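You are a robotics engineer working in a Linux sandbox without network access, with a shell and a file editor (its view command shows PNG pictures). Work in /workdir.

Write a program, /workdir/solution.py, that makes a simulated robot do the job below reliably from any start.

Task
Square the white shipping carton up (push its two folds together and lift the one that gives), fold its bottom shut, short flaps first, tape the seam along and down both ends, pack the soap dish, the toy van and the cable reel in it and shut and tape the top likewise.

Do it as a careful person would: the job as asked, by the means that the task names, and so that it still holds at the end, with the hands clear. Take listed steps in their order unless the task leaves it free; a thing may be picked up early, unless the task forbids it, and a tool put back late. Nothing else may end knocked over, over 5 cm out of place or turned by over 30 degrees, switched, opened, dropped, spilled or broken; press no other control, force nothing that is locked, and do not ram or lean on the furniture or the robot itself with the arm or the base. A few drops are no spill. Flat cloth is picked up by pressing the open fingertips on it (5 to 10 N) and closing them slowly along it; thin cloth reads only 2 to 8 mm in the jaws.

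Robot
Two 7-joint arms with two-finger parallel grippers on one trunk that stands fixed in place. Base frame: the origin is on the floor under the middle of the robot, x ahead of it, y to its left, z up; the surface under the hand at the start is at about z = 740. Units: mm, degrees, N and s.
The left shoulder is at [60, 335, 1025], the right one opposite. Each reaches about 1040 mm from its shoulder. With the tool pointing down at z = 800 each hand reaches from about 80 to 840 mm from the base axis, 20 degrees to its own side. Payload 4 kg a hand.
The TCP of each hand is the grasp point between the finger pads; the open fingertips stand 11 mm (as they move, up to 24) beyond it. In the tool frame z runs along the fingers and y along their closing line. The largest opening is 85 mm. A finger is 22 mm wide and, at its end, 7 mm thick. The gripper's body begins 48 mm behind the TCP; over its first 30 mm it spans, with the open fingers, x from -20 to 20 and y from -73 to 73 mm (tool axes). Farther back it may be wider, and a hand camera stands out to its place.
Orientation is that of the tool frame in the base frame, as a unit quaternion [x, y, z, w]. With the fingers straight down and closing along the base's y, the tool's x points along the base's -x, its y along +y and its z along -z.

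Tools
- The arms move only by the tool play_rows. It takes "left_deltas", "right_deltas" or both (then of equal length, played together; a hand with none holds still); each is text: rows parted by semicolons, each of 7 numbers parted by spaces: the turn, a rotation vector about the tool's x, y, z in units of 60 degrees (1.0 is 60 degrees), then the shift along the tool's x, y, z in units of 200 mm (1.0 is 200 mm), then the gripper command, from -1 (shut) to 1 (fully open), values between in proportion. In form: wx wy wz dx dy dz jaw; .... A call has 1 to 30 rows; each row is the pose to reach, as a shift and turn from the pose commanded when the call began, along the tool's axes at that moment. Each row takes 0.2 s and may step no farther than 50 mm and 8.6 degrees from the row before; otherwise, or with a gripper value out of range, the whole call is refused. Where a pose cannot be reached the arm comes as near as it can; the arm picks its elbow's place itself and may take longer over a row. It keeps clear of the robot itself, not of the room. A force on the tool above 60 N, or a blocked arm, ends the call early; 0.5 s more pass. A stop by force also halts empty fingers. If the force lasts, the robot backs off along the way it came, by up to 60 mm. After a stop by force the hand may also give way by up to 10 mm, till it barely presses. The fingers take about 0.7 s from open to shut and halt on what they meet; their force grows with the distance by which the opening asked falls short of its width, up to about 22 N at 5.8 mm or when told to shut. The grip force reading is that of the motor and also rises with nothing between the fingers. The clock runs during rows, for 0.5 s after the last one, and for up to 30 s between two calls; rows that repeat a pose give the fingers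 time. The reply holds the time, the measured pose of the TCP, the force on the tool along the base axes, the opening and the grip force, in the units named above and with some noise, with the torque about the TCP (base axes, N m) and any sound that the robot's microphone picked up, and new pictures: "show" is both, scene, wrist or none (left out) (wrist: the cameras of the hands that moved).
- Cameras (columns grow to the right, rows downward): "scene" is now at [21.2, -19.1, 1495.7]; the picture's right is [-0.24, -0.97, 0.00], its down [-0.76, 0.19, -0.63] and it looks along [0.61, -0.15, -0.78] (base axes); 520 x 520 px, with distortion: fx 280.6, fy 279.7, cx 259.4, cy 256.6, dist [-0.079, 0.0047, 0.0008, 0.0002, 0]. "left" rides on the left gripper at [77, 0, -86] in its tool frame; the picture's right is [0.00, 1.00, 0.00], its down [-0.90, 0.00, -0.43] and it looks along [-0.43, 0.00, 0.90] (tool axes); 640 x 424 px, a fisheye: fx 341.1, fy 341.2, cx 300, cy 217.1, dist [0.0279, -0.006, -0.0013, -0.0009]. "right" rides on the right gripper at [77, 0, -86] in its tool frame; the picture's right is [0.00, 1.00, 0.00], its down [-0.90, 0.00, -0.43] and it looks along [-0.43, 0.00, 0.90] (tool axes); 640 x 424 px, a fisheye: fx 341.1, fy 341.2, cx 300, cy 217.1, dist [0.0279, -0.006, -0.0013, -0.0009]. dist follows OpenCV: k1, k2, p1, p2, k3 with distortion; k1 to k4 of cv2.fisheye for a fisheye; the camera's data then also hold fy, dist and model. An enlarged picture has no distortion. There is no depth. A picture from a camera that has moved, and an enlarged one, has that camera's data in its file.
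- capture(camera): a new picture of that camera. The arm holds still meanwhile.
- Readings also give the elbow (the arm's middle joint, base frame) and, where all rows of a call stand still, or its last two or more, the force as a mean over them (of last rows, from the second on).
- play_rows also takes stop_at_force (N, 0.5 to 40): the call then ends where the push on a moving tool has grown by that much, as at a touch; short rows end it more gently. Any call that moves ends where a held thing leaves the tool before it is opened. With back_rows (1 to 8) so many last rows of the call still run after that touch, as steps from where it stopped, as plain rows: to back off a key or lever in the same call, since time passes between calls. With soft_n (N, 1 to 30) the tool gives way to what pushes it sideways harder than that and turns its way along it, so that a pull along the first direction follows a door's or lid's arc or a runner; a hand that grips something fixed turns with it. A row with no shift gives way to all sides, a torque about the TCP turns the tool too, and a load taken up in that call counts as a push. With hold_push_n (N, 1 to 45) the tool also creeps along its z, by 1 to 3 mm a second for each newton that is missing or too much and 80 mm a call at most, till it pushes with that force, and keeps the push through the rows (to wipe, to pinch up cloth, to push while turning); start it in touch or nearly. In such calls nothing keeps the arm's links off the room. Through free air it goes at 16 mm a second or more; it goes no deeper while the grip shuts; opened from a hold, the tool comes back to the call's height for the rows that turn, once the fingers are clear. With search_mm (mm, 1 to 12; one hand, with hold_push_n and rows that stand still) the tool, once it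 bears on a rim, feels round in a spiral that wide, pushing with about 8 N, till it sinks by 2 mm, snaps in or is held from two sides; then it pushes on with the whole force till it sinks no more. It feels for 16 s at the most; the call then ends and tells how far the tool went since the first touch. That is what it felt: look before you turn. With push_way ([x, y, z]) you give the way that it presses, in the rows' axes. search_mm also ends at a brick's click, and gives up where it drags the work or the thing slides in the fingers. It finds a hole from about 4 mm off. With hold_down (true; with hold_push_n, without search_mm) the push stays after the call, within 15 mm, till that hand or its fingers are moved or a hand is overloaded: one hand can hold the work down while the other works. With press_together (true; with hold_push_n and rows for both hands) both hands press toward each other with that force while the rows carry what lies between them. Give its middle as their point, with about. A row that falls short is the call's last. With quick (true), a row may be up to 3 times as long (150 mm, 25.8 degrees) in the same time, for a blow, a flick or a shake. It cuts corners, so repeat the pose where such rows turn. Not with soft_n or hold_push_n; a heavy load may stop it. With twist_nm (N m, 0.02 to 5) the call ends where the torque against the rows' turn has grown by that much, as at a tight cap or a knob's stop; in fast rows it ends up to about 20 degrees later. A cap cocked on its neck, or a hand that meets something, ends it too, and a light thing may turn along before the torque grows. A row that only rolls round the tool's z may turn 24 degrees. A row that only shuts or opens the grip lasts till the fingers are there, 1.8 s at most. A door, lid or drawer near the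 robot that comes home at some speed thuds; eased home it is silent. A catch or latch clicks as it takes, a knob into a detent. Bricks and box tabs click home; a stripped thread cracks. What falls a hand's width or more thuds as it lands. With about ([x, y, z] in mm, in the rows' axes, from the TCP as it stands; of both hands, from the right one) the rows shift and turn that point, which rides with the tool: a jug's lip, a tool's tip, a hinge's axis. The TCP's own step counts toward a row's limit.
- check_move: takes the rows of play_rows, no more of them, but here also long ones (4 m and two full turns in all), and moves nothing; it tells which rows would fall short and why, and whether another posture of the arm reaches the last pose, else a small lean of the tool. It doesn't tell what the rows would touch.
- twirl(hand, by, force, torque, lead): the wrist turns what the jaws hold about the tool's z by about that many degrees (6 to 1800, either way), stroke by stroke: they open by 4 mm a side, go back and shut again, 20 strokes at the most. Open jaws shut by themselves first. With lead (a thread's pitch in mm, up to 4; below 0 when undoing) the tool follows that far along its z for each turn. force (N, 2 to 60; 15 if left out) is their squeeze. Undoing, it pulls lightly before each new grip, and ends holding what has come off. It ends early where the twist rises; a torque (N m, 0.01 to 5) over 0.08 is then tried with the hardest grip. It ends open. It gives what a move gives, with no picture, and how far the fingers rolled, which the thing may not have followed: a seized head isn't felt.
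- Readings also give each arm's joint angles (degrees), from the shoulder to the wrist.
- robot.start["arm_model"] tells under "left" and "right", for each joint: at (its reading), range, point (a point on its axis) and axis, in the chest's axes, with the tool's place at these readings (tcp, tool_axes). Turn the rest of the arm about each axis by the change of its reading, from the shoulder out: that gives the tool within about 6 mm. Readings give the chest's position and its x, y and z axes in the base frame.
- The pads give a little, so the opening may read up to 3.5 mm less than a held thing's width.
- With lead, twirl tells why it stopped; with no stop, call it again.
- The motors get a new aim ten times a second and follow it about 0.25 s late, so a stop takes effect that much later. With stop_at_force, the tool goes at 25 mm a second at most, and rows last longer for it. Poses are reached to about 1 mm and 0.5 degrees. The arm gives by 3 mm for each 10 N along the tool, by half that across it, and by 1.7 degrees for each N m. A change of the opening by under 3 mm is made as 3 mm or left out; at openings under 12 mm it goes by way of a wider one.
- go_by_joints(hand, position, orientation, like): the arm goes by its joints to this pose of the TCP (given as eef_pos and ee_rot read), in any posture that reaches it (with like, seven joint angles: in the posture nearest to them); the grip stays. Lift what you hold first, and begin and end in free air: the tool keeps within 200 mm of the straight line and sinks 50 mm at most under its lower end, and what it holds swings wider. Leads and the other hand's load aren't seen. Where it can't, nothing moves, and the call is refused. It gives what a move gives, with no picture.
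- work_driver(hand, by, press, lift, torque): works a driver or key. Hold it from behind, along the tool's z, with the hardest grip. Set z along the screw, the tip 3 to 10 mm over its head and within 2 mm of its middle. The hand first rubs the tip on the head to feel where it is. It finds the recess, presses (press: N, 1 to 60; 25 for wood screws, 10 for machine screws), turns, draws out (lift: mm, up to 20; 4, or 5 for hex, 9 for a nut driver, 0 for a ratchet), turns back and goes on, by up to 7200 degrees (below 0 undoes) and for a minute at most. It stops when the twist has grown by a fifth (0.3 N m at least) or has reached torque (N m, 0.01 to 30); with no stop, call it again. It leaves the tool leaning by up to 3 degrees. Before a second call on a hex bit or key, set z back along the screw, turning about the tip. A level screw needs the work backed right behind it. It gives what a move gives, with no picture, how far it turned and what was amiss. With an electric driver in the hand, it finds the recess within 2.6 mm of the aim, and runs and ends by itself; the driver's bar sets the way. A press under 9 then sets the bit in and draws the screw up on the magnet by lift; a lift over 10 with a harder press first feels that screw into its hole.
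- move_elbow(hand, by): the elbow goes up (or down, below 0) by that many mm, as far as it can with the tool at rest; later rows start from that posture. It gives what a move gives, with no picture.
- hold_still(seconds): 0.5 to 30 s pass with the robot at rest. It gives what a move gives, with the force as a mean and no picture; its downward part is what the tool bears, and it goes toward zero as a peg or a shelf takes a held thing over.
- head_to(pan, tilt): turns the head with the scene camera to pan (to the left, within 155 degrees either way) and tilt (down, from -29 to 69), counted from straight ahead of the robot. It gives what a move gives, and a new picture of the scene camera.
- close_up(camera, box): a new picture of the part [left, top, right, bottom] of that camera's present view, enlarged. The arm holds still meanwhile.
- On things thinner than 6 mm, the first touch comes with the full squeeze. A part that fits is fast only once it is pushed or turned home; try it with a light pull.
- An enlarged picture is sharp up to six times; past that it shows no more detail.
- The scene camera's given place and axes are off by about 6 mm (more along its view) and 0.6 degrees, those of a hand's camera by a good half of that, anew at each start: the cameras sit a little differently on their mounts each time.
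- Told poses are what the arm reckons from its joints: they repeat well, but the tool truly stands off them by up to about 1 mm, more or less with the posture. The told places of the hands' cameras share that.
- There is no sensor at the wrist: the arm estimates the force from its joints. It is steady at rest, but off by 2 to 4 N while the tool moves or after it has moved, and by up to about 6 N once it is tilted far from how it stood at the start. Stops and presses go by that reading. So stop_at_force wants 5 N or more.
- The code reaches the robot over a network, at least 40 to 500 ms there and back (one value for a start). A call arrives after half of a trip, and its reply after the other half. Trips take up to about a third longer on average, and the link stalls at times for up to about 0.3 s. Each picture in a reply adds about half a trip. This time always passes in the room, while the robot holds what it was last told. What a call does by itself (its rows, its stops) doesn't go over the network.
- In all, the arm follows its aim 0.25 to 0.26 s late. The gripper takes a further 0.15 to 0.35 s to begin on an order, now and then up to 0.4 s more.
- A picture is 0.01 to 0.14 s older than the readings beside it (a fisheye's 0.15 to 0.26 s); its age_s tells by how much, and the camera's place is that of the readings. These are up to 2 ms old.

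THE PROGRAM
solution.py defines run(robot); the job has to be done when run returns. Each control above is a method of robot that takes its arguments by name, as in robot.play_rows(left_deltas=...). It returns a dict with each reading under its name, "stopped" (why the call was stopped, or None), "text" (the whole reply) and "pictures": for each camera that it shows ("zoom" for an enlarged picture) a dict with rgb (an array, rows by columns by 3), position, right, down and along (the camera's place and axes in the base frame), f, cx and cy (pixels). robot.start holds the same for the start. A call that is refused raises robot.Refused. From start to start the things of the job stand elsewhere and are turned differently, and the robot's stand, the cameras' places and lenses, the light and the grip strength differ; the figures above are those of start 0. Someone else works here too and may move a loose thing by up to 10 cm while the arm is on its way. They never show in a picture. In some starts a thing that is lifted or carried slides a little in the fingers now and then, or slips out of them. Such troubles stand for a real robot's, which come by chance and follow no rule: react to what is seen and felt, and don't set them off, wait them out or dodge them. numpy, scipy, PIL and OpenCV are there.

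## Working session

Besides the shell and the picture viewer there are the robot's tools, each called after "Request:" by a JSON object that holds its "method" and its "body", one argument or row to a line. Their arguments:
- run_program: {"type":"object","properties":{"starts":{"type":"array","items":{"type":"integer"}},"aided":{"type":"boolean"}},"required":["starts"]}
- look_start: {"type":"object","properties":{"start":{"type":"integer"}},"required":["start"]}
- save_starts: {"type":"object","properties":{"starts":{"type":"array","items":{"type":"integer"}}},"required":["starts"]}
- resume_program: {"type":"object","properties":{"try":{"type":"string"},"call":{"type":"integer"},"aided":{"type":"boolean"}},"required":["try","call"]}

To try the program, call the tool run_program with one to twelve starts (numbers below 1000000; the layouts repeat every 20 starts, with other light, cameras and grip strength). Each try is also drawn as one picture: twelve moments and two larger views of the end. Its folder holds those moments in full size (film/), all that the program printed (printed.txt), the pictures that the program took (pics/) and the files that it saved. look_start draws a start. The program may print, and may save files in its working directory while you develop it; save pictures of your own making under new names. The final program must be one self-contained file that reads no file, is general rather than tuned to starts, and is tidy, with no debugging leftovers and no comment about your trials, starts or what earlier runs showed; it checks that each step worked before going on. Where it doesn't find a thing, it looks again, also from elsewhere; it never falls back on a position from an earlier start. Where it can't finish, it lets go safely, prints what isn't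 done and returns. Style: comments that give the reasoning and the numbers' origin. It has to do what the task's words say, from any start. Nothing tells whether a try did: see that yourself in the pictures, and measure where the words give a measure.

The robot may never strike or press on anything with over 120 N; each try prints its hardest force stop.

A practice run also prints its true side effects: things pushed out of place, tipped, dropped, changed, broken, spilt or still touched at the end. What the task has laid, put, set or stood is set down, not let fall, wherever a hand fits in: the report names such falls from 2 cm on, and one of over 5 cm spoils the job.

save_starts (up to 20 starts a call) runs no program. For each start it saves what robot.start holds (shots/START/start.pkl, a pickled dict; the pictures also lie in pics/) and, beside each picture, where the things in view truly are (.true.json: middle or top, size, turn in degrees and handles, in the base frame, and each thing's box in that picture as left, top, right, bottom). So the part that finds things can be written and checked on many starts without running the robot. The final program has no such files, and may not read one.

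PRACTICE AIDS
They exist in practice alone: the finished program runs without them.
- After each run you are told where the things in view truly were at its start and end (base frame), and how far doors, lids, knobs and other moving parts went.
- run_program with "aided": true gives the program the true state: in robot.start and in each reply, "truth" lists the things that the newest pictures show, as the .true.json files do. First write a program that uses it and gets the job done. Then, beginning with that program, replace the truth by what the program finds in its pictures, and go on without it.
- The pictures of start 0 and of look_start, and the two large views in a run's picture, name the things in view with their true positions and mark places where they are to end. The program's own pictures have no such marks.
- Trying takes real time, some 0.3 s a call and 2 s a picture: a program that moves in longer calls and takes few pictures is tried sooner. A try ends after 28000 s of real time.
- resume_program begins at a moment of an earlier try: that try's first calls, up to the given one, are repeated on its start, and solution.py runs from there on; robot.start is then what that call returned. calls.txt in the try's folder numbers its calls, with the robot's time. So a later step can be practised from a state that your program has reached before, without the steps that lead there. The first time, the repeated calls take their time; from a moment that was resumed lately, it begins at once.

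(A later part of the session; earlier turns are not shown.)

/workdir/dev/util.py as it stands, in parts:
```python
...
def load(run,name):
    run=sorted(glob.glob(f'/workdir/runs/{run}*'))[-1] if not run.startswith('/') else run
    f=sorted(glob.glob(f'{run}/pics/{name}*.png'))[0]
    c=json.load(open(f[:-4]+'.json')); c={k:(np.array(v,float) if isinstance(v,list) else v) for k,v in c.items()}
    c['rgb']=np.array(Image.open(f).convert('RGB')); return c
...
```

Request:
{"method": "run_program", "body": {
  "starts": [0,4,13,16,10,7],
  "aided": true
}}

```text
start 0: the program ran to its end; ended at 772 s after 377 calls; force stops 0; side effects: none; picture: runs/041_start0/film.png
truly, at the start (base frame, mm): soap dish middle [538.0, -370.0, 760.0], turned -170.0 degrees; white shipping carton inside top [429.0, 131.0, 813.0], turned -89.0 degrees; toy van middle [523.0, -286.0, 767.0], turned -170.0 degrees; cable reel middle [510.0, -212.0, 764.0], turned -170.0 degrees; white shipping carton left wall middle [473.0, 162.0, 748.0], turned to 2.0 degrees (shut 90.0, open 0.0); white shipping carton left bottom flap middle [390.0, 160.0, 748.0], turned to 0.0 degrees (shut 90.0, open 0.0); white shipping carton front bottom flap middle [387.0, 130.0, 742.0], turned to 0.0 degrees (shut 90.0, open 0.0); white shipping carton left top flap middle [555.0, 164.0, 748.0], turned to 0.0 degrees (shut 90.0, open 0.0); white shipping carton front top flap middle [560.0, 134.0, 742.0], turned to 0.0 degrees (shut 90.0, open 0.0); white shipping carton back wall middle [476.0, -8.0, 751.0], turned to 178.0 degrees (shut 90.0, open 0.0); white shipping carton back bottom flap middle [390.0, -10.0, 751.0], turned to 0.0 degrees (shut 90.0, open 0.0); white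 shipping carton back top flap middle [563.0, -6.0, 751.0], turned to 0.0 degrees (shut 90.0, open 0.0); blue tape gun middle [515.0, 356.0, 769.0], turned 11.0 degrees; picking board middle [523.0, -286.0, 744.0], turned -170.0 degrees
truly, at the end (base frame, mm): white shipping carton middle [472.0, 11.0, 792.0], turned -138.0 degrees; blue tape gun middle [521.0, 356.0, 769.0], turned 11.0 degrees; picking board middle [523.0, -286.0, 744.0], turned -170.0 degrees; white shipping carton left top flap middle [472.0, 106.0, 839.0], turned to 90.0 degrees (shut 90.0, open 0.0); white shipping carton back top flap middle [395.0, 87.0, 843.0], turned to 90.3 degrees (shut 90.0, open 0.0); white shipping carton right top flap middle [371.0, 20.0, 839.0], turned to 90.1 degrees (shut 90.0, open 0.0); white shipping carton left wall middle [497.0, 131.0, 792.0], turned to 87.3 degrees (shut 90.0, open 0.0); white shipping carton back wall middle [371.0, 114.0, 792.0], turned to 92.7 degrees (shut 90.0, open 0.0)
truly, parts that move: white shipping carton left wall turns from 90 (shut) to 0 (open) degrees: 2 at the start, 2 to 135 on the way, 87.3 at the end; white shipping carton left bottom flap turns from 90 (shut) to 0 (open) degrees: 0 at the start, 0 to 148.4 on the way, 89.7 at the end; white shipping carton front bottom flap turns from 90 (shut) to 0 (open) degrees: 0 at the start, 0 to 90.3 on the way, 90.1 at the end; white shipping carton left top flap turns from 90 (shut) to 0 (open) degrees: 0 at the start, 0 to 147.1 on the way, 90 at the end; white shipping carton front top flap turns from 90 (shut) to 0 (open) degrees: 0 at the start, -74.8 to 90.4 on the way, 90.3 at the end; white shipping carton back wall turns from 90 (shut) to 0 (open) degrees: 178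 at the start, 45 to 178 on the way, 92.7 at the end; white shipping carton back bottom flap turns from 90 (shut) to 0 (open) degrees: 0 at the start, 0 to 90.4 on the way, 90.1 at the end; white shipping carton back top flap turns from 90 (shut) to 0 (open) degrees: 0 at the start, -74 to 90.3 on the way, 90.3 at the end
END t772

start 4: the program ran to its end; ended at 510 s after 222 calls; force stops 0; side effects: none; picture: runs/041_start4/film.png
truly, at the start (base frame, mm): soap dish middle [461.0, -168.0, 760.0], turned 7.0 degrees; white shipping carton inside top [296.0, 180.0, 813.0], turned -90.0 degrees; toy van middle [470.0, -252.0, 767.0], turned 7.0 degrees; cable reel middle [479.0, -327.0, 764.0], turned 7.0 degrees; white shipping carton left top flap middle [423.0, 211.0, 748.0], turned to 0.0 degrees (shut 90.0, open 0.0); white shipping carton front top flap middle [427.0, 181.0, 742.0], turned to 0.0 degrees (shut 90.0, open 0.0); white shipping carton left wall middle [341.0, 211.0, 748.0], turned to 2.0 degrees (shut 90.0, open 0.0); carton leaflet middle [692.0, 93.0, 873.0], turned -92.0 degrees; blue tape gun middle [434.0, 423.0, 769.0], turned -14.0 degrees; picking board middle [470.0, -252.0, 744.0], turned 7.0 degrees; white shipping carton back top flap middle [428.0, 41.0, 751.0], turned to 0.0 degrees (shut 90.0, open 0.0); white shipping carton right top flap middle [425.0, 11.0, 744.0], turned to -0.0 degrees (shut 90.0, open 0.0); white shipping carton left bottom flap middle [258.0, 210.0, 748.0], turned to 0.0 degrees (shut 90.0, open 0.0); white shipping carton back wall middle [342.0, 41.0, 751.0], turned to 178.0 degrees (shut 90.0, open 0.0); white shipping carton front bottom flap middle [255.0, 180.0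, 742.0], turned to 0.0 degrees (shut 90.0, open 0.0); white shipping carton right wall middle [342.0, 10.0, 744.0], turned to 2.0 degrees (shut 90.0, open 0.0)
truly, at the end (base frame, mm): soap dish middle [461.0, -168.0, 760.0], turned 7.0 degrees; white shipping carton inside top [411.0, 109.0, 813.0], turned -90.0 degrees; toy van middle [470.0, -252.0, 767.0], turned 7.0 degrees; cable reel middle [479.0, -327.0, 764.0], turned 7.0 degrees; blue tape gun middle [433.0, 424.0, 769.0], turned -14.0 degrees; white shipping carton left wall middle [456.0, 209.0, 814.0], turned to 88.3 degrees (shut 90.0, open 0.0); picking board middle [470.0, -252.0, 744.0], turned 7.0 degrees; white shipping carton left top flap middle [538.0, 209.0, 814.0], turned to -0.0 degrees (shut 90.0, open 0.0); white shipping carton back wall middle [456.0, 105.0, 885.0], turned to 91.7 degrees (shut 90.0, open 0.0); white shipping carton back bottom flap middle [405.0, 105.0, 850.0], turned to 90.3 degrees (shut 90.0, open 0.0); white shipping carton back top flap middle [542.0, 105.0, 885.0], turned to 1.3 degrees (shut 90.0, open 0.0); white shipping carton right wall middle [456.0, 5.0, 814.0], turned to 88.3 degrees (shut 90.0, open 0.0)
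truly, parts that move: white shipping carton left top flap turns from 90 (shut) to 0 (open) degrees: 0 at the start, 0 to 0 on the way, -0 at the end; white shipping carton front top flap turns from 90 (shut) to 0 (open) degrees: 0 at the start, 0 to 1.4 on the way, 1.2 at the end; white shipping carton left wall turns from 90 (shut) to 0 (open) degrees: 2 at the start, 2 to 135 on the way, 88.3 at the end; white shipping carton back top flap turns from 90 (shut) to 0 (open) degrees: 0 at the start, -0.1 to 1.7 on the way, 1.3 at the end; white shipping carton right top flap turns from 90 (shut) to 0 (open) degrees: -0 at the start, -0 to -0 on the way, 0 at the end; white shipping carton left bottom flap turns from 90 (shut) to 0 (open) degrees: 0 at the start, 0 to 151.9 on the way, 91 at the end; white shipping carton back wall turns from 90 (shut) to 0 (open) degrees: 178 at the start, 45 to 178 on the way, 91.7 at the end; white shipping carton front bottom flap turns from 90 (shut) to 0 (open) degrees: 0 at the start, 0 to 90.4 on the way, 90.4 at the end
Trouble: the carton did not turn
Trouble: the hands did not meet the carton's end walls
Trouble: the hands did not meet the carton's end walls
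Trouble: the hands did not meet the carton's end walls
Trouble: the hands did not meet the carton's end walls
FAIL 6 lay it down

start 13: the program ran to its end; ended at 769 s after 378 calls; force stops 0; side effects: none; picture: runs/041_start13/film.png
truly, at the start (base frame, mm): soap dish middle [497.0, -267.0, 760.0], turned 39.0 degrees; white shipping carton inside top [395.0, 110.0, 813.0], turned -90.0 degrees; toy van middle [550.0, -333.0, 767.0], turned 39.0 degrees; cable reel middle [597.0, -392.0, 764.0], turned 39.0 degrees; picking board middle [550.0, -333.0, 744.0], turned 39.0 degrees; white shipping carton right wall middle [440.0, -60.0, 744.0], turned to 2.0 degrees (shut 90.0, open 0.0); white shipping carton right top flap middle [522.0, -60.0, 744.0], turned to -0.0 degrees (shut 90.0, open 0.0); white shipping carton back wall middle [440.0, -30.0, 751.0], turned to 178.0 degrees (shut 90.0, open 0.0); white shipping carton back top flap middle [526.0, -30.0, 751.0], turned to 0.0 degrees (shut 90.0, open 0.0); white shipping carton left wall middle [440.0, 140.0, 748.0], turned to 2.0 degrees (shut 90.0, open 0.0); white shipping carton right bottom flap middle [358.0, -60.0, 744.0], turned to -0.0 degrees (shut 90.0, open 0.0); white shipping carton left top flap middle [522.0, 140.0, 748.0], turned to 0.0 degrees (shut 90.0, open 0.0); white shipping carton left bottom flap middle [358.0, 140.0, 748.0], turned to 0.0 degrees (shut 90.0, open 0.0); white shipping carton back bottom flap middle [354.0, -30.0, 751.0], turned to 0.0 degrees (shut 90.0, open 0.0); white shipping carton front top flap middle [526.0, 110.0, 742.0], turned to 0.0 degrees (shut 90.0, open 0.0); white shipping carton front bottom flap middle [354.0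, 110.0, 742.0], turned to 0.0 degrees (shut 90.0, open 0.0)
truly, at the end (base frame, mm): white shipping carton middle [461.0, 11.0, 792.0], turned -137.0 degrees; blue tape gun middle [463.0, 321.0, 769.0], turned -6.0 degrees; picking board middle [550.0, -333.0, 744.0], turned 39.0 degrees; white shipping carton left top flap middle [460.0, 106.0, 839.0], turned to 90.1 degrees (shut 90.0, open 0.0); white shipping carton back top flap middle [383.0, 87.0, 843.0], turned to 90.3 degrees (shut 90.0, open 0.0); white shipping carton left wall middle [485.0, 131.0, 792.0], turned to 87.2 degrees (shut 90.0, open 0.0); white shipping carton right top flap middle [360.0, 18.0, 839.0], turned to 90.1 degrees (shut 90.0, open 0.0); white shipping carton back wall middle [359.0, 113.0, 792.0], turned to 92.8 degrees (shut 90.0, open 0.0)
truly, parts that move: white shipping carton right wall turns from 90 (shut) to 0 (open) degrees: 2 at the start, 2 to 135 on the way, 87.2 at the end; white shipping carton right top flap turns from 90 (shut) to 0 (open) degrees: -0 at the start, -0 to 146.8 on the way, 90.1 at the end; white shipping carton back wall turns from 90 (shut) to 0 (open) degrees: 178 at the start, 45 to 178 on the way, 92.8 at the end; white shipping carton back top flap turns from 90 (shut) to 0 (open) degrees: 0 at the start, -73.9 to 90.3 on the way, 90.3 at the end; white shipping carton left wall turns from 90 (shut) to 0 (open) degrees: 2 at the start, 2 to 135 on the way, 87.2 at the end; white shipping carton right bottom flap turns from 90 (shut) to 0 (open) degrees: -0 at the start, -0 to 146.4 on the way, 89.7 at the end; white shipping carton left top flap turns from 90 (shut) to 0 (open) degrees: 0 at the start, 0 to 149.1 on the way, 90.1 at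 the end; white shipping carton left bottom flap turns from 90 (shut) to 0 (open) degrees: 0 at the start, 0 to 150.1 on the way, 89.7 at the end
END t768

start 16: the program ran to its end; ended at 922 s after 441 calls; force stops 0; side effects: none; picture: runs/041_start16/film.png
truly, at the start (base frame, mm): soap dish middle [348.0, -179.0, 760.0], turned 53.0 degrees; white shipping carton inside top [327.0, 172.0, 813.0], turned -88.0 degrees; toy van middle [416.0, -229.0, 767.0], turned 53.0 degrees; cable reel middle [477.0, -274.0, 764.0], turned 53.0 degrees; white shipping carton left top flap middle [453.0, 207.0, 748.0], turned to 0.0 degrees (shut 90.0, open 0.0); white shipping carton front top flap middle [458.0, 177.0, 742.0], turned to 0.0 degrees (shut 90.0, open 0.0); blue tape gun middle [422.0, 373.0, 769.0], turned -5.0 degrees; white shipping carton left wall middle [370.0, 204.0, 748.0], turned to 2.0 degrees (shut 90.0, open 0.0); carton leaflet middle [684.0, 45.0, 873.0], turned -89.0 degrees; white shipping carton back top flap middle [463.0, 37.0, 751.0], turned to 0.0 degrees (shut 90.0, open 0.0); white shipping carton left bottom flap middle [288.0, 201.0, 748.0], turned to 0.0 degrees (shut 90.0, open 0.0); white shipping carton front bottom flap middle [285.0, 171.0, 742.0], turned to 0.0 degrees (shut 90.0, open 0.0); white shipping carton back wall middle [377.0, 34.0, 751.0], turned to 178.0 degrees (shut 90.0, open 0.0); picking board middle [416.0, -229.0, 744.0], turned 53.0 degrees; white shipping carton back bottom flap middle [291.0, 31.0, 751.0], turned to 0.0 degrees (shut 90.0, open 0.0)
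truly, at the end (base frame, mm): white shipping carton middle [443.0, 11.0, 792.0], turned -138.0 degrees; blue tape gun middle [424.0, 375.0, 769.0], turned -5.0 degrees; picking board middle [416.0, -229.0, 744.0], turned 53.0 degrees; white shipping carton left top flap middle [442.0, 105.0, 839.0], turned to 90.0 degrees (shut 90.0, open 0.0); white shipping carton back top flap middle [366.0, 86.0, 843.0], turned to 90.3 degrees (shut 90.0, open 0.0); white shipping carton left wall middle [468.0, 130.0, 792.0], turned to 87.3 degrees (shut 90.0, open 0.0); white shipping carton right top flap middle [342.0, 18.0, 839.0], turned to 90.1 degrees (shut 90.0, open 0.0); white shipping carton back wall middle [342.0, 113.0, 792.0], turned to 92.7 degrees (shut 90.0, open 0.0); white shipping carton front top flap middle [419.0, 37.0, 843.0], turned to 90.3 degrees (shut 90.0, open 0.0)
truly, parts that move: white shipping carton left top flap turns from 90 (shut) to 0 (open) degrees: 0 at the start, 0 to 148.4 on the way, 90 at the end; white shipping carton front top flap turns from 90 (shut) to 0 (open) degrees: 0 at the start, -75.2 to 90.4 on the way, 90.3 at the end; white shipping carton left wall turns from 90 (shut) to 0 (open) degrees: 2 at the start, 2 to 135 on the way, 87.3 at the end; white shipping carton back top flap turns from 90 (shut) to 0 (open) degrees: 0 at the start, -73.7 to 90.3 on the way, 90.3 at the end; white shipping carton left bottom flap turns from 90 (shut) to 0 (open) degrees: 0 at the start, 0 to 146.9 on the way, 89.7 at the end; white shipping carton front bottom flap turns from 90 (shut) to 0 (open) degrees: 0 at the start, 0 to 90.3 on the way, 90.2 at the end; white shipping carton back wall turns from 90 (shut) to 0 (open)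 degrees: 178 at the start, 45 to 178 on the way, 92.7 at the end; white shipping carton back bottom flap turns from 90 (shut) to 0 (open) degrees: 0 at the start, 0 to 90.4 on the way, 90 at the end
Trouble: the carton has been moved
END t922

start 10: the program ran to its end; ended at 779 s after 357 calls; force stops 0; side effects: none; picture: runs/041_start10/film.png
truly, at the start (base frame, mm): soap dish middle [473.0, -321.0, 760.0], turned 70.0 degrees; white shipping carton inside top [370.0, 29.0, 813.0], turned -88.0 degrees; toy van middle [553.0, -350.0, 767.0], turned 70.0 degrees; cable reel middle [624.0, -375.0, 764.0], turned 70.0 degrees; white shipping carton left top flap middle [496.0, 63.0, 748.0], turned to 0.0 degrees (shut 90.0, open 0.0); white shipping carton front top flap middle [501.0, 33.0, 742.0], turned to 0.0 degrees (shut 90.0, open 0.0); white shipping carton left wall middle [413.0, 61.0, 748.0], turned to 2.0 degrees (shut 90.0, open 0.0); carton leaflet middle [786.0, 23.0, 873.0], turned -89.0 degrees; picking board middle [553.0, -350.0, 744.0], turned 70.0 degrees; white shipping carton back top flap middle [505.0, -107.0, 751.0], turned to 0.0 degrees (shut 90.0, open 0.0); white shipping carton right wall middle [419.0, -140.0, 744.0], turned to 2.0 degrees (shut 90.0, open 0.0); white shipping carton left bottom flap middle [331.0, 58.0, 748.0], turned to 0.0 degrees (shut 90.0, open 0.0); blue tape gun middle [456.0, 313.0, 769.0], turned -23.0 degrees; white shipping carton back wall middle [418.0, -109.0, 751.0], turned to 178.0 degrees (shut 90.0, open 0.0); white shipping carton front bottom flap middle [328.0, 28.0, 742.0], turned to 0.0 degrees (shut 90.0, open 0.0); white shipping carton right bottom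 flap middle [337.0, -142.0, 744.0], turned to -0.0 degrees (shut 90.0, open 0.0)
truly, at the end (base frame, mm): white shipping carton middle [525.0, 60.0, 792.0], turned -90.0 degrees; soap dish middle [474.0, 29.0, 758.0], turned 1.0 degrees; white shipping carton inside top [454.0, 59.0, 748.0], turned -90.0 degrees; toy van middle [566.0, -353.0, 767.0], turned 73.0 degrees; cable reel middle [624.0, -375.0, 764.0], turned 71.0 degrees; white shipping carton left top flap middle [453.0, 158.0, 875.0], turned to -0.0 degrees (shut 90.0, open 0.0); blue tape gun middle [459.0, 316.0, 769.0], turned -23.0 degrees; white shipping carton right top flap middle [454.0, -46.0, 875.0], turned to 0.0 degrees (shut 90.0, open 0.0); picking board middle [553.0, -350.0, 744.0], turned 70.0 degrees; white shipping carton left wall middle [453.0, 158.0, 792.0], turned to 87.3 degrees (shut 90.0, open 0.0); white shipping carton right wall middle [454.0, -46.0, 792.0], turned to 87.3 degrees (shut 90.0, open 0.0); white shipping carton back top flap middle [359.0, 52.0, 870.0], turned to -40.6 degrees (shut 90.0, open 0.0)
truly, parts that move: white shipping carton left top flap turns from 90 (shut) to 0 (open) degrees: 0 at the start, 0 to 0 on the way, -0 at the end; white shipping carton front top flap turns from 90 (shut) to 0 (open) degrees: 0 at the start, -76.1 to 1.5 on the way, -41.5 at the end; white shipping carton left wall turns from 90 (shut) to 0 (open) degrees: 2 at the start, 2 to 135 on the way, 87.3 at the end; white shipping carton back top flap turns from 90 (shut) to 0 (open) degrees: 0 at the start, -74.8 to 1.3 on the way, -40.6 at the end; white shipping carton right wall turns from 90 (shut) to 0 (open) degrees: 2 at the start, 2 to 135 on the way,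 87.3 at the end; white shipping carton left bottom flap turns from 90 (shut) to 0 (open) degrees: 0 at the start, 0 to 149.4 on the way, 90 at the end; white shipping carton back wall turns from 90 (shut) to 0 (open) degrees: 178 at the start, 45 to 178 on the way, 92.7 at the end; white shipping carton front bottom flap turns from 90 (shut) to 0 (open) degrees: 0 at the start, 0 to 90.3 on the way, 90.3 at the end
Trouble: the soap dish was not caught
Trouble: the soap dish was not caught
Trouble: the soap dish was not caught
Trouble: the soap dish was not caught
Trouble: the toy van was not caught
Trouble: the toy van was not caught
Trouble: the toy van was not caught
Trouble: the toy van was not caught
Trouble: the toy van was not caught
FAIL 10 pack the toy van

start 7: the program ran to its end; ended at 455 s after 222 calls; force stops 0; side effects: none; picture: runs/041_start7/film.png
truly, at the start (base frame, mm): soap dish middle [660.0, -284.0, 760.0], turned -122.0 degrees; white shipping carton inside top [370.0, 229.0, 813.0], turned -97.0 degrees; toy van middle [588.0, -240.0, 767.0], turned -122.0 degrees; cable reel middle [524.0, -200.0, 764.0], turned -122.0 degrees; white shipping carton left top flap middle [500.0, 243.0, 748.0], turned to 0.0 degrees (shut 90.0, open 0.0); white shipping carton front top flap middle [500.0, 212.0, 742.0], turned to 0.0 degrees (shut 90.0, open 0.0); white shipping carton left wall middle [418.0, 253.0, 748.0], turned to 2.0 degrees (shut 90.0, open 0.0); white shipping carton left bottom flap middle [337.0, 263.0, 748.0], turned to 0.0 degrees (shut 90.0, open 0.0); white shipping carton back top flap middle [483.0, 74.0, 751.0], turned to 0.0 degrees (shut 90.0, open 0.0); carton leaflet middle [729.0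, 163.0, 873.0], turned -89.0 degrees; white shipping carton front bottom flap middle [329.0, 234.0, 742.0], turned to 0.0 degrees (shut 90.0, open 0.0); white shipping carton back wall middle [397.0, 84.0, 751.0], turned to 178.0 degrees (shut 90.0, open 0.0); white shipping carton right wall middle [394.0, 54.0, 744.0], turned to 2.0 degrees (shut 90.0, open 0.0); white shipping carton back bottom flap middle [312.0, 95.0, 751.0], turned to 0.0 degrees (shut 90.0, open 0.0); white shipping carton right bottom flap middle [312.0, 65.0, 744.0], turned to -0.0 degrees (shut 90.0, open 0.0); blue tape gun middle [492.0, 495.0, 769.0], turned 9.0 degrees
truly, at the end (base frame, mm): soap dish middle [660.0, -284.0, 760.0], turned -122.0 degrees; white shipping carton inside top [413.0, 107.0, 813.0], turned -89.0 degrees; toy van middle [588.0, -240.0, 767.0], turned -122.0 degrees; cable reel middle [524.0, -200.0, 764.0], turned -122.0 degrees; blue tape gun middle [490.0, 501.0, 769.0], turned 9.0 degrees; white shipping carton left wall middle [456.0, 208.0, 814.0], turned to 88.7 degrees (shut 90.0, open 0.0); white shipping carton left top flap middle [539.0, 209.0, 814.0], turned to -0.0 degrees (shut 90.0, open 0.0); white shipping carton back wall middle [458.0, 105.0, 885.0], turned to 91.3 degrees (shut 90.0, open 0.0); white shipping carton back bottom flap middle [408.0, 104.0, 850.0], turned to 90.4 degrees (shut 90.0, open 0.0); picking board middle [588.0, -240.0, 744.0], turned -122.0 degrees; white shipping carton back top flap middle [544.0, 106.0, 885.0], turned to 1.5 degrees (shut 90.0, open 0.0); white shipping carton right wall middle [460.0, 4.0, 814.0], turned to 88.7 degrees (shut 90.0, open 0.0)
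truly, parts that move: white shipping carton left top flap turns from 90 (shut) to 0 (open) degrees: 0 at the start, 0 to 0 on the way, -0 at the end; white shipping carton front top flap turns from 90 (shut) to 0 (open) degrees: 0 at the start, 0 to 1.7 on the way, 1.2 at the end; white shipping carton left wall turns from 90 (shut) to 0 (open) degrees: 2 at the start, 2 to 135 on the way, 88.7 at the end; white shipping carton left bottom flap turns from 90 (shut) to 0 (open) degrees: 0 at the start, 0 to 142.3 on the way, 90.3 at the end; white shipping carton back top flap turns from 90 (shut) to 0 (open) degrees: 0 at the start, 0 to 1.8 on the way, 1.5 at the end; white shipping carton front bottom flap turns from 90 (shut) to 0 (open) degrees: 0 at the start, 0 to 90.4 on the way, 90.3 at the end; white shipping carton back wall turns from 90 (shut) to 0 (open) degrees: 178 at the start, 45 to 178 on the way, 91.3 at the end; white shipping carton right wall turns from 90 (shut) to 0 (open) degrees: 2 at the start, 2 to 135 on the way, 88.7 at the end
Trouble: the carton did not turn
Trouble: the hands did not meet the carton's end walls
Trouble: the hands did not meet the carton's end walls
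Trouble: the hands did not meet the carton's end walls
Trouble: the hands did not meet the carton's end walls
FAIL 6 lay it down
```

View /workdir/runs/041_start0/film.png

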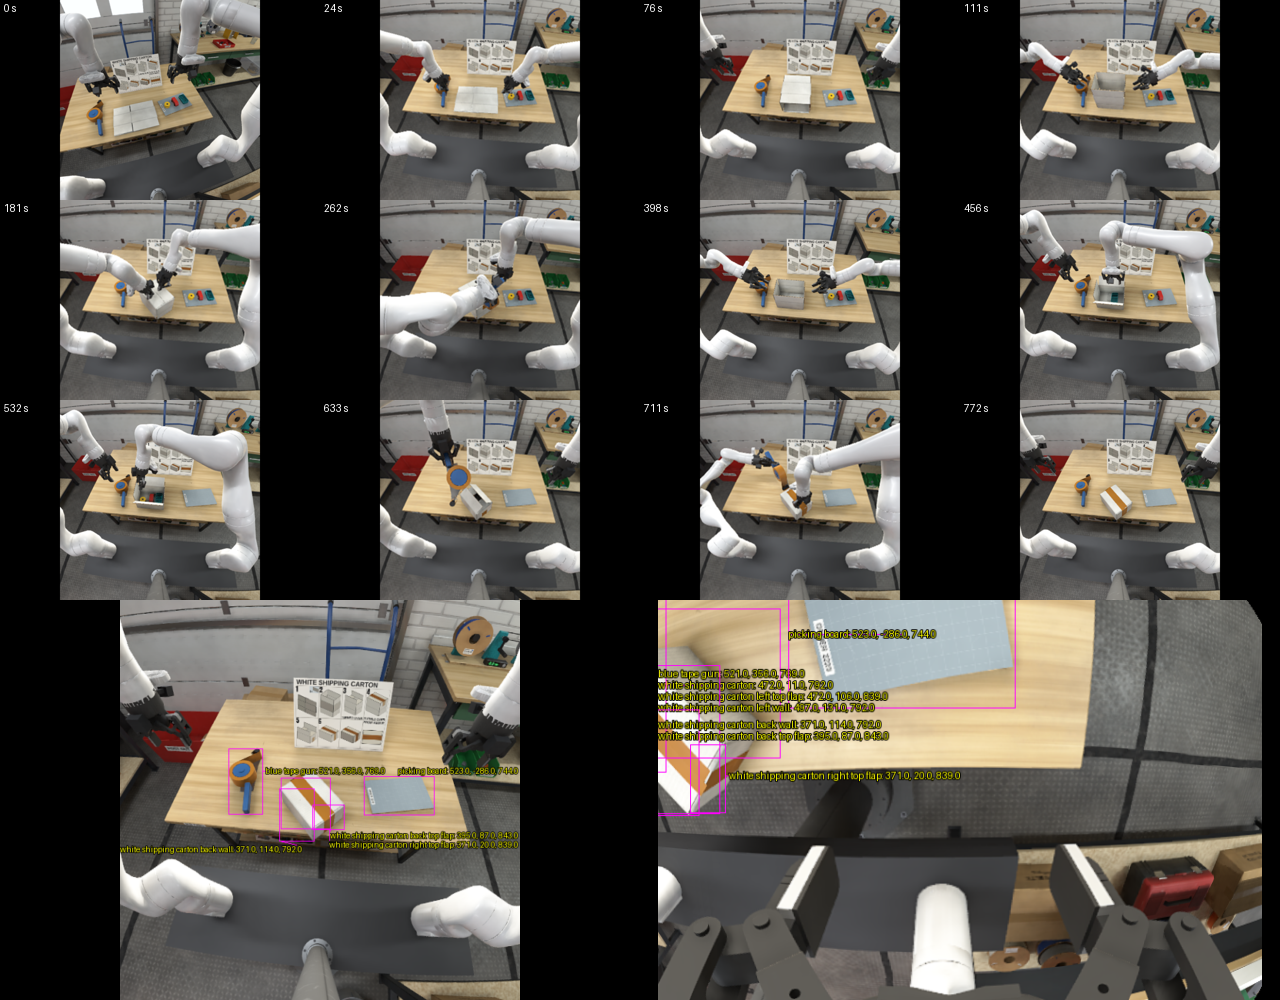

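```bash
cd /workdir; for s in 0 4 7 10 13 16; do echo S$s; grep -h "LOC.*\(Lying\|Box\)" runs/041_start$s/log.txt | grep -A1 -B1 "Lying 53" | cut -c1-110 | head -7; done; grep -n "TROUBLE" runs/041_start16/log.txt | cut -c1-200; grep -B12 "TROUBLE" runs/041_start16/log.txt | cut -c1-200; sed -n '/== 9 /,$p' runs/041_start10/log.txt | head -24 | cut -c1-200
```

```text
S0
  LOC 22 Box 121.5 90 90 2 guess [455 105 90] seen [485.7 109.8 90.0] 0.64 err [26.7 4.2 -0.0]
  LOC 23 Lying 53.5 2 guess [455 105 90] seen [456.2 107.1 90.8] 0.65 err [-47.8 -1.9 0.8]
  LOC 24 Lying 53.5 2 guess [455 105 90] seen [456.3 106.9 90.7] 0.65 err [1.3 -3.9 -0.3]
  LOC 25 Lying 53.5 2 guess [455 105 90] seen [426.5 85.0 89.0] 0.38 err [-29.5 -25.0 -1.0]
  LOC 26 Box 53.5 0 0 2 guess [455 105 90] seen [454.4 115.2 90.0] 0.60 err [43.4 8.6 -0.0]
S4
  LOC 23 Box 121.5 90 90 2 guess [455 105 90] seen [485.4 106.7 91.2] 0.46 err [29.3 1.8 -0.8]
  LOC 24 Lying 53.5 2 guess [455 105 90] seen [458.4 102.1 90.1] 0.45 err [-42.5 -6.5 -1.9]
  LOC 25 Box 121.5 90 90 2 guess [455 105 90] seen [485.0 105.7 90.5] 0.51 err [29.0 0.8 -1.5]
S7
  LOC 23 Box 121.5 90 90 2 guess [455 105 90] seen [483.2 108.2 90.5] 0.59 err [29.2 3.9 0.5]
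  LOC 24 Lying 53.5 2 guess [455 105 90] seen [455.9 104.5 90.3] 0.52 err [-43.1 -1.5 0.3]
  LOC 25 Box 121.5 90 90 2 guess [455 105 90] seen [486.4 105.3 90.1] 0.47 err [32.4 1.0 0.1]
S10
  LOC 22 Box 121.5 90 90 2 guess [455 55 90] seen [485.9 63.3 90.3] 0.69 err [31.9 7.8 -0.7]
  LOC 23 Lying 53.5 2 guess [455 55 90] seen [457.1 59.1 89.7] 0.73 err [-41.9 -0.6 -1.3]
  LOC 24 Lying 53.5 2 guess [455 55 90] seen [457.1 59.2 89.7] 0.73 err [0.1 -0.8 -0.3]
  LOC 25 Lying 53.5 2 guess [455 55 90] seen [419.1 35.9 89.7] 0.48 err [-80.9 -23.1 -0.3]
  LOC 26 Box 53.5 0 0 2 guess [455 55 90] seen [453.9 57.3 90.9] 0.79 err [-1.1 1.7 0.9]
S13
  LOC 22 Box 121.5 90 90 2 guess [455 95 90] seen [484.3 101.0 90.2] 0.63 err [28.3 5.4 0.2]
  LOC 23 Lying 53.5 2 guess [455 95 90] seen [455.5 95.1 90.8] 0.72 err [-45.5 -3.9 0.8]
  LOC 24 Lying 53.5 2 guess [455 95 90] seen [455.5 95.0 90.9] 0.72 err [-1.5 -4.8 -0.1]
  LOC 25 Lying 53.5 2 guess [455 95 90] seen [416.9 116.4 90.2] 0.58 err [-83.1 17.4 0.2]
  LOC 26 Box 53.5 0 0 2 guess [455 95 90] seen [452.2 93.7 89.3] 0.72 err [-2.8 -1.9 -0.7]
S16
  LOC 29 Box 121.5 90 90 2 guess [455 105 90] seen [482.0 109.8 87.9] 0.49 err [27.0 3.2 -3.1]
  LOC 30 Lying 53.5 2 guess [455 105 90] seen [453.8 111.2 90.1] 0.54 err [-46.2 0.4 -0.9]
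  LOC 31 Lying 53.5 2 guess [455 105 90] seen [453.9 111.2 90.1] 0.53 err [-3.1 0.4 -0.9]
  LOC 32 Lying 53.5 2 guess [455 105 90] seen [413.2 127.8 89.2] 0.49 err [-86.8 18.8 -0.8]
  LOC 33 Box 53.5 0 0 2 guess [455 105 90] seen [451.5 105.0 85.0] 0.69 err [-3.5 -0.6 -5.0]
90:!! TROUBLE 109 attempt:1357 tape:1154 lay_strip:1101 approach:636 the carton has been moved
   TEXT 96 stopped in row 8 (right hand): the force on the tool changed by as much as was asked; the commanded pose now lies on the row's line, as far along as the tool got
96 t228 seat | R p[439 3 1109] e[0.0 0.0 0.0] F[-1.4 0.9 0.9] M[-0.1 -0.1 -0.0] w0 q[10 22 -21 77 -22 76 -100]
97 t229 seat | R p[447 -31 1158] e[-0.5 -0.3 0.5] F[1.0 -0.2 0.8] M[0.1 0.2 0.0] w0 q[6 20 -20 70 -23 86 -100]
98 t231 travel | L p[380 121 1150] e[-0.4 0.8 0.1] F[2.2 1.3 -4.6] M[0.1 0.5 -0.1] w22 q[89 32 102 79 -33 106 -100]
99 t234 travel | R p[399 -330 1100] e[-1.3 0.2 0.4] F[-0.1 0.9 1.2] M[-0.1 0.0 -0.1] w0 q[-16 4 -17 92 1 84 -1]
  GUN {'centre': [407.0, 84.0, 1121.0], 'yaw': -75.0, 'tilt': 39, 'handles': [[372.0, 150.0, 1180.0]]} model centre [407.8 81.8 1121.9] [406.8 85.8 1147.0]
  LOC 18 tape gun 1 guess [0 0 20 0] seen [17.3 6.4 39.7 -16.6] 0.60
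103 t241 travel | L p[246 -75 1162] e[-0.4 0.5 0.3] F[0.8 -1.1 -4.3] M[0.2 -0.0 0.4] w22 q[169 37 129 115 -36 40 21]
104 t244 travel | R p[440 106 1056] e[-0.3 0.4 0.5] F[0.0 -0.3 -0.8] M[0.1 0.0 -0.1] w85 q[36 42 -33 48 21 94 -18]
  LOC 19 Box 121.5 90 50 1 guess [390 60 42] seen [367.1 80.3 43.4] 0.73 err [-5.3 0.7 0.4]
107 t247 travel | R p[416 128 1057] e[-0.4 0.8 0.6] F[-0.1 -0.3 -0.4] M[0.2 -0.1 -0.0] w85 q[40 42 -33 48 22 94 -20]
  LOC 20 Box 121.5 90 50 1 guess [367 80 43] seen [368.2 80.8 43.3] 0.72 err [-4.2 1.2 0.3]
!! TROUBLE 109 attempt:1357 tape:1154 lay_strip:1101 approach:636 the carton has been moved
== 9 pack the soap dish
198 t450 travel | R p[470 -328 913] e[0.6 -0.1 0.3] F[0.8 -1.3 0.1] M[0.2 0.1 0.0] w76 q[-3 23 -5 105 3 53 -114]
  LOC 28 soap dish 1 guess [470 -328 69] seen [497.1 -344.4 72.4] 1.00 err [2.1 -1.4 -0.6]
201 t454 travel | R p[497 -344 913] e[-0.0 0.7 0.3] F[2.5 -2.6 0.8] M[0.3 0.3 0.1] w76 q[-5 26 -5 100 3 55 -109]
  LOC 29 soap dish 1 guess [497 -344 72] seen [497.2 -343.8 72.3] 1.00 err [2.2 -0.8 -0.7]
204 t457 pick | R p[497 -344 818] e[-0.1 0.2 -0.1] F[2.0 -1.0 0.3] M[0.2 0.3 0.0] w76 q[-5 35 -5 106 5 40 -111]
   TEXT 205 stopped in row 2 (right hand): the force on the tool changed by as much as was asked; the commanded pose now lies on the row's line, as far along as the tool got
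205 t459 pick | R p[498 -345 796] e[0.0 0.0 0.0] F[1.3 -2.3 0.2] M[0.4 0.0 -0.0] w85 q[-5 37 -4 107 5 36 -110]
206 t460 grip | R p[500 -345 799] e[1.4 0.2 3.3] F[1.7 -2.0 2.7] M[0.3 -0.3 -0.1] w77 q[-5 37 -4 107 5 36 -110]
!! TROUBLE 207 run:1456 attempt:1357 pack:1275 pick:1217 the soap dish was not caught
208 t463 retreat | L p[399 431 1139] e[-0.3 0.1 0.4] F[0.6 -2.3 -2.7] M[0.4 0.1 -0.2] w0 q[-38 6 -25 83 3 91 14] | R p[497 -344 837] e[-1.0 0.7 1.1] F[1.9 -1.3 0.6] M[0.4 0.1 -0.1] w76 q[-5 33 -4 105 
209 t468 travel | R p[401 -331 1102] e[0.7 -0.6 2.0] F[1.4 -0.8 -0.9] M[0.2 0.2 -0.1] w76 q[-17 5 -19 92 2 84 -1]
210 t470 travel | L p[401 430 1101] e[0.6 -0.1 1.3] F[-0.4 -0.9 -1.9] M[0.2 0.0 -0.1] w0 q[-38 7 -24 90 3 84 14]
211 t474 travel | L p[455 201 969] e[0.0 0.0 0.7] F[-1.3 0.3 -1.1] M[0.0 -0.1 -0.0] w0 q[-13 20 -23 103 -12 57 -92] | R p[454 -91 970] e[-1.3 0.2 2.1] F[1.1 -1.9 0.8] M[0.2 0.0 0.1] w0 q[-8 26 -40 98 
  LOC 30 Box 53.5 0 -40 2 guess [455 55 90] seen [454.3 63.0 92.0] 0.52 err [0.3 7.4 2.0]
215 t483 travel | R p[497 -343 913] e[-0.1 0.4 0.3] F[0.2 -2.5 0.4] M[0.5 -0.1 0.1] w76 q[1 26 5 100 -3 55 -103]
  LOC 31 soap dish 1 guess [497 -344 72] seen [497.4 -344.2 72.5] 1.00 err [2.4 -1.2 -0.5]
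218 t486 pick | R p[497 -344 819] e[-0.4 0.2 0.9] F[1.1 -1.3 1.6] M[0.2 0.1 0.1] w76 q[1 35 4 106 -4 40 -101]
   TEXT 219 stopped in row 2 (right hand): the force on the tool changed by as much as was asked; the commanded pose now lies on the row's line, as far along as the tool got
219 t488 pick | R p[500 -345 795] e[0.0 0.0 0.0] F[0.1 -2.7 0.6] M[0.4 0.2 -0.0] w77 q[1 37 5 108 -5 34 -101]
220 t489 grip | R p[500 -345 796] e[0.7 0.1 1.1] F[-0.2 -1.8 1.9] M[0.3 0.1 0.0] w77 q[1 37 5 108 -5 35 -101]
!! TROUBLE 221 run:1456 attempt:1357 pack:1275 pick:1217 the soap dish was not caught
222 t492 retreat | L p[456 214 1007] e[0.5 -0.3 -0.3] F[-1.1 -0.4 -1.9] M[0.1 -0.1 -0.2] w0 q[-14 17 -23 99 -13 64 -92] | R p[500 -345 836] e[1.3 0.1 0.5] F[1.6 -1.1 0.6] M[0.1 0.2 -0.0] w76 q[2 32 6 
223 t497 travel | R p[402 -330 1100] e[1.9 -0.1 0.2] F[2.5 -1.5 0.6] M[0.3 0.3 0.2] w76 q[-5 4 -5 92 0 84 -0]
```

```bash
cd /workdir; sed -n '/== 4 /,/TROUBLE/p' runs/041_start16/log.txt | grep -v GUN | sed -E 's/ e\[[^w]*w/ w/g' | cut -c1-150 | sed -n '8,30p'; for s in 0 4 7 10 13 16; do echo S$s; grep -h "JOINTS\|out of reach" runs/041_start$s/log.txt | cut -c1-150 | paste - - - | cut -c1-260;  grep -h "^-- done" runs/041_start$s/log.txt | sed -E 's/call [0-9]+ //; s/-- done //' | tr '\n' ';' | sed -E 's/(lbf|rbf|bbf|fbf)=(89|90|91) //g'; echo; done; python3 - <<'E'
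import pickle,cv2,numpy as np
a=[pickle.load(open(f'/workdir/runs/041_start10/loc{n:03d}.pkl','rb'))['pics'][0]['rgb'] for n in (29,)]
cv2.imwrite('/tmp/m.png',cv2.resize(np.array(a[0])[:,:,::-1],None,fx=1.5,fy=1.5))
E
```

```text
  LOC 15 Box 121.5 90 0 2 guess [390 60 42] seen [393.9 55.7 43.0] 0.54 err [1.5 -1.9 -0.0]
71 t159 fold_long_flaps | L p[340 117 986] w0 q[-9 2 -44 119 -2 45 -139] | R p[440 4 985] w0 q[30 31 -5 78 -13 74 -78]
72 t159 fold_long_flaps | L p[342 113 984] w0 q[-10 2 -44 120 -4 43 -138] | R p[438 7 984] w0 q[29 31 -5 78 -14 74 -77]
73 t160 fold_long_flaps | L p[347 108 982] w0 q[-10 2 -44 121 -4 40 -138] | R p[434 12 983] w0 q[28 32 -6 78 -15 74 -77]
74 t163 fold_long_flaps | L p[368 84 940] w0 q[-3 9 -41 129 3 20 -143] | R p[412 37 946] w0 q[26 35 -9 83 -22 68 -72]
76 t176 fold_long_flaps | L p[330 127 1004] w0 q[-12 -6 -39 123 -15 44 -124] | R p[449 -6 1003] w0 q[25 32 -6 75 -16 78 -74]
-- done 4 call 77 t176 bbf=38 fbf=53 lbf=90 lw=87 rbf=90 
== 5 tape the bottom
78 t179 travel | R p[401 -330 1100] w0 q[-2 4 -2 93 0 84 0]
79 t181 JOINTS right [400 -330 1099] [-33 6 -36 92 4 84 -4]
81 t194 travel | L p[378 365 961] w85 q[112 -46 78 117 46 80 136]
  LOC 16 tape gun 1 guess [420 378 355] seen [422.4 373.3 355.0] 1.00 err [0.4 0.3 360.0]
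84 t197 fetch | L p[381 362 816] w55 q[122 -56 99 129 67 63 122]
85 t200 fetch | L p[381 360 772] w55 q[126 -61 106 131 76 60 116]
86 t202 grip | L p[381 360 772] w22 q[126 -61 106 131 77 60 116]
88 t206 fetch | L p[381 361 922] w22 q[115 -48 84 121 50 74 133]
90 t215 travel | L p[380 122 1150] w22 q[89 32 102 79 -33 106 -100]
91 t217 travel | R p[400 -330 1100] w0 q[-33 6 -36 92 4 84 -4]
  LOC 17 tape gun 1 guess [0 0 20 0] seen [17.2 7.1 -0.4 -17.6] 0.60
95 t222 travel | R p[439 5 1226] w0 q[12 23 -21 53 -20 96 -110]
   TEXT 96 stopped in row 8 (right hand): the force on the tool changed by as much as was asked; the commanded pose now lies on the row's line, as far
96 t228 seat | R p[439 3 1109] w0 q[10 22 -21 77 -22 76 -100]
97 t229 seat | R p[447 -31 1158] w0 q[6 20 -20 70 -23 86 -100]
S0
2 t8 JOINTS left [400 430 1100] [-46 8 -34 90 4 84 12]	30 t76 JOINTS left [400 430 1100] [-47 8 -36 89 5 84 11]	154 t333 JOINTS left [400 430 1100] [-47 8 -36 90 5 84 11]
296 t606 JOINTS right [400 -329 1100] [-29 6 -32 92 3 84 -3]	370 t758 JOINTS left [400 430 1100] [-44 8 -32 90 4 84 11]	
0 t13 err[-0 12 1];1 t78 lw=92 ;2 t114 lw=90 err[-1 1 0];3 t141 lw=89 err[-2 0 -1];4 t183 bbf=51 fbf=51 lw=87 ;5 t340 lw=87 err[-3 1 1];6 t379 lw=87 err[0 -6 -1];7 t397 lw=87 ;8 t419 btf=-40 ftf=-40 lw=87 err[-1 -1 1];9 t455 btf=-40 ftf=-40 lw=87 err[-1 -1 1];10 t495 btf=-40 ftf=-40 lw=87 err[-1 -1 1];11 t531 btf=-40 ftf=-40 lw=87 err[-1 -1 1];12 t556 btf=-40 ftf=-40 ltf=89 lw=87 rtf=88 err[0 0 1];13 t599 btf=51 ftf=50 ltf=89 lw=87 rtf=89 err[-1 -3 0];14 t765 btf=90 ftf=90 ltf=90 lw=87 rtf=90 ;15 t772 btf=90 ltf=90 lw=87 rtf=90 ;
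S4
30 t81 JOINTS right [400 -330 1100] [-31 6 -35 92 3 84 -3]	155 t367 JOINTS left [400 430 1100] [-45 8 -33 90 5 84 12]	
0 t12 err[6 2 1];1 t84 lw=92 ;2 t123 lw=90 err[-1 1 0];3 t153 lbf=92 lw=90 rbf=87 err[-1 4 0];4 t200 bbf=52 fbf=52 lbf=92 lw=88 rbf=88 ;5 t374 lbf=92 lw=88 err[0 -0 -1];
S7
2 t8 JOINTS right [400 -330 1100] [-33 6 -36 92 4 84 -4]	155 t328 JOINTS left [400 430 1100] [-45 8 -33 90 4 84 12]	
0 t13 err[2 7 -0];1 t72 lw=92 err[2 3 -0];2 t106 lw=89 err[-1 0 -1];3 t134 lbf=86 lw=89 rbf=94 err[-2 -4 -1];4 t176 bbf=51 fbf=52 lbf=88 lw=89 rbf=94 ;5 t336 lw=89 rbf=94 err[6 -0 -1];
S10
2 t9 JOINTS left [400 430 1100] [-47 8 -35 90 4 84 12]	29 t80 JOINTS left [400 430 1100] [-48 8 -37 89 5 84 11]	151 t346 JOINTS left [400 430 1100] [-46 8 -34 90 5 84 12]
224 t499 JOINTS right [401 -330 1100] [-31 6 -34 92 3 84 -3]	253 t563 JOINTS right [400 -330 1100] [-32 6 -36 92 4 84 -4]	308 t676 JOINTS right [400 -330 1100] [-30 5 -32 92 3 84 -3]
339 t742 JOINTS right [400 -330 1100] [-29 6 -32 92 3 84 -4]		
0 t15 err[-2 -4 -0];1 t83 ;2 t121 lw=88 err[-0 -1 -1];3 t150 lw=88 rbf=92 err[-0 -1 -1];4 t195 bbf=53 fbf=52 lw=87 rbf=92 ;5 t353 lw=87 rbf=92 err[2 -1 -1];6 t395 lw=87 err[-2 -5 0];7 t416 lw=87 err[0 -1 0];8 t439 btf=-41 ftf=-42 lw=87 err[1 -1 0];9 t616 btf=-41 ftf=-42 lw=87 err[5 -1 1];
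S13
2 t8 JOINTS left [400 430 1100] [-46 8 -34 90 4 84 12]	29 t73 JOINTS left [400 430 1100] [-48 8 -37 89 5 84 11]	80 t183 JOINTS right [400 -331 1100] [-34 6 -38 92 4 84 -4]
154 t326 JOINTS left [400 430 1100] [-47 8 -36 90 5 84 12]	302 t608 JOINTS right [400 -330 1100] [-34 6 -38 92 4 84 -4]	   TEXT 368 left hand out of reach, approached as far as the arm can: row 23 (row 23: joint 5, 7 at its end (1 is at the shoulder); short by
!! TROUBLE 368 park:540 travel:520 go:1403 go:477 left hand out of reach, approached as far as the arm can: row 23 (row 23: joint 5, 7 at its end (1 i	369 t740 JOINTS left [403 411 1100] [25 6 44 92 176 -84 175]	370 t754 JOINTS left [400 430 1100] [-49 8 -38 9
0 t13 err[-8 -5 1];1 t76 lw=90 ;2 t110 lw=90 err[0 0 0];3 t136 lw=89 rbf=88 err[0 1 0];4 t178 bbf=52 fbf=52 lw=87 ;5 t333 lw=87 err[-1 -1 1];6 t369 lw=87 err[-2 -5 -1];7 t386 lw=87 err[0 -1 0];8 t407 btf=-40 ftf=-41 lw=87 err[1 -1 0];9 t450 btf=-40 ftf=-41 lw=87 err[1 -1 0];10 t497 btf=-40 ftf=-41 lw=87 err[1 -1 0];11 t535 btf=-40 ftf=-41 lw=87 err[1 -1 0];12 t558 btf=-40 ftf=-41 ltf=90 lw=87 rtf=89 err[1 1 -1];13 t601 btf=51 ftf=52 ltf=90 lw=87 rtf=89 err[0 -2 -1];14 t762 btf=90 ftf=90 ltf=90 lw=87 rtf=90 ;15 t768 btf=90 ltf=90 lw=87 rtf=90 ;
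S16
2 t8 JOINTS right [400 -330 1100] [-31 6 -34 92 3 84 -3]	79 t181 JOINTS right [400 -330 1099] [-33 6 -36 92 4 84 -4]	120 t284 JOINTS left [400 430 1101] [-46 8 -34 89 4 84 12]
207 t456 JOINTS left [400 430 1100] [-47 8 -35 90 4 84 12]	353 t734 JOINTS right [400 -330 1100] [-30 6 -32 92 3 84 -3]	434 t908 JOINTS left [401 430 1100] [-47 8 -36 89 5 84 11]
0 t13 err[-4 5 0];1 t73 lw=92 err[-3 6 -0];2 t107 lw=89 err[-0 0 -1];3 t134 lw=89 err[-1 -2 -1];4 t176 bbf=38 fbf=53 lw=87 ;5 t463 lw=87 err[-4 -4 0];6 t501 lw=87 err[-2 -6 -1];7 t518 lw=87 err[0 -1 0];8 t540 btf=-40 ftf=-40 lw=87 err[1 -1 0];9 t575 btf=-40 ftf=-40 lw=87 err[1 -1 0];10 t621 btf=-40 ftf=-40 lw=87 err[1 -1 0];11 t658 btf=-40 ftf=-40 lw=87 err[1 -1 0];12 t683 btf=-40 ftf=-40 ltf=90 lw=87 rtf=88 err[1 -1 -1];13 t727 btf=51 ftf=51 ltf=90 lw=87 rtf=89 err[-1 -1 0];14 t915 btf=90 ftf=90 ltf=90 lw=87 rtf=90 ;15 t922 btf=90 ftf=90 ltf=90 lw=87 rtf=90 ;
```

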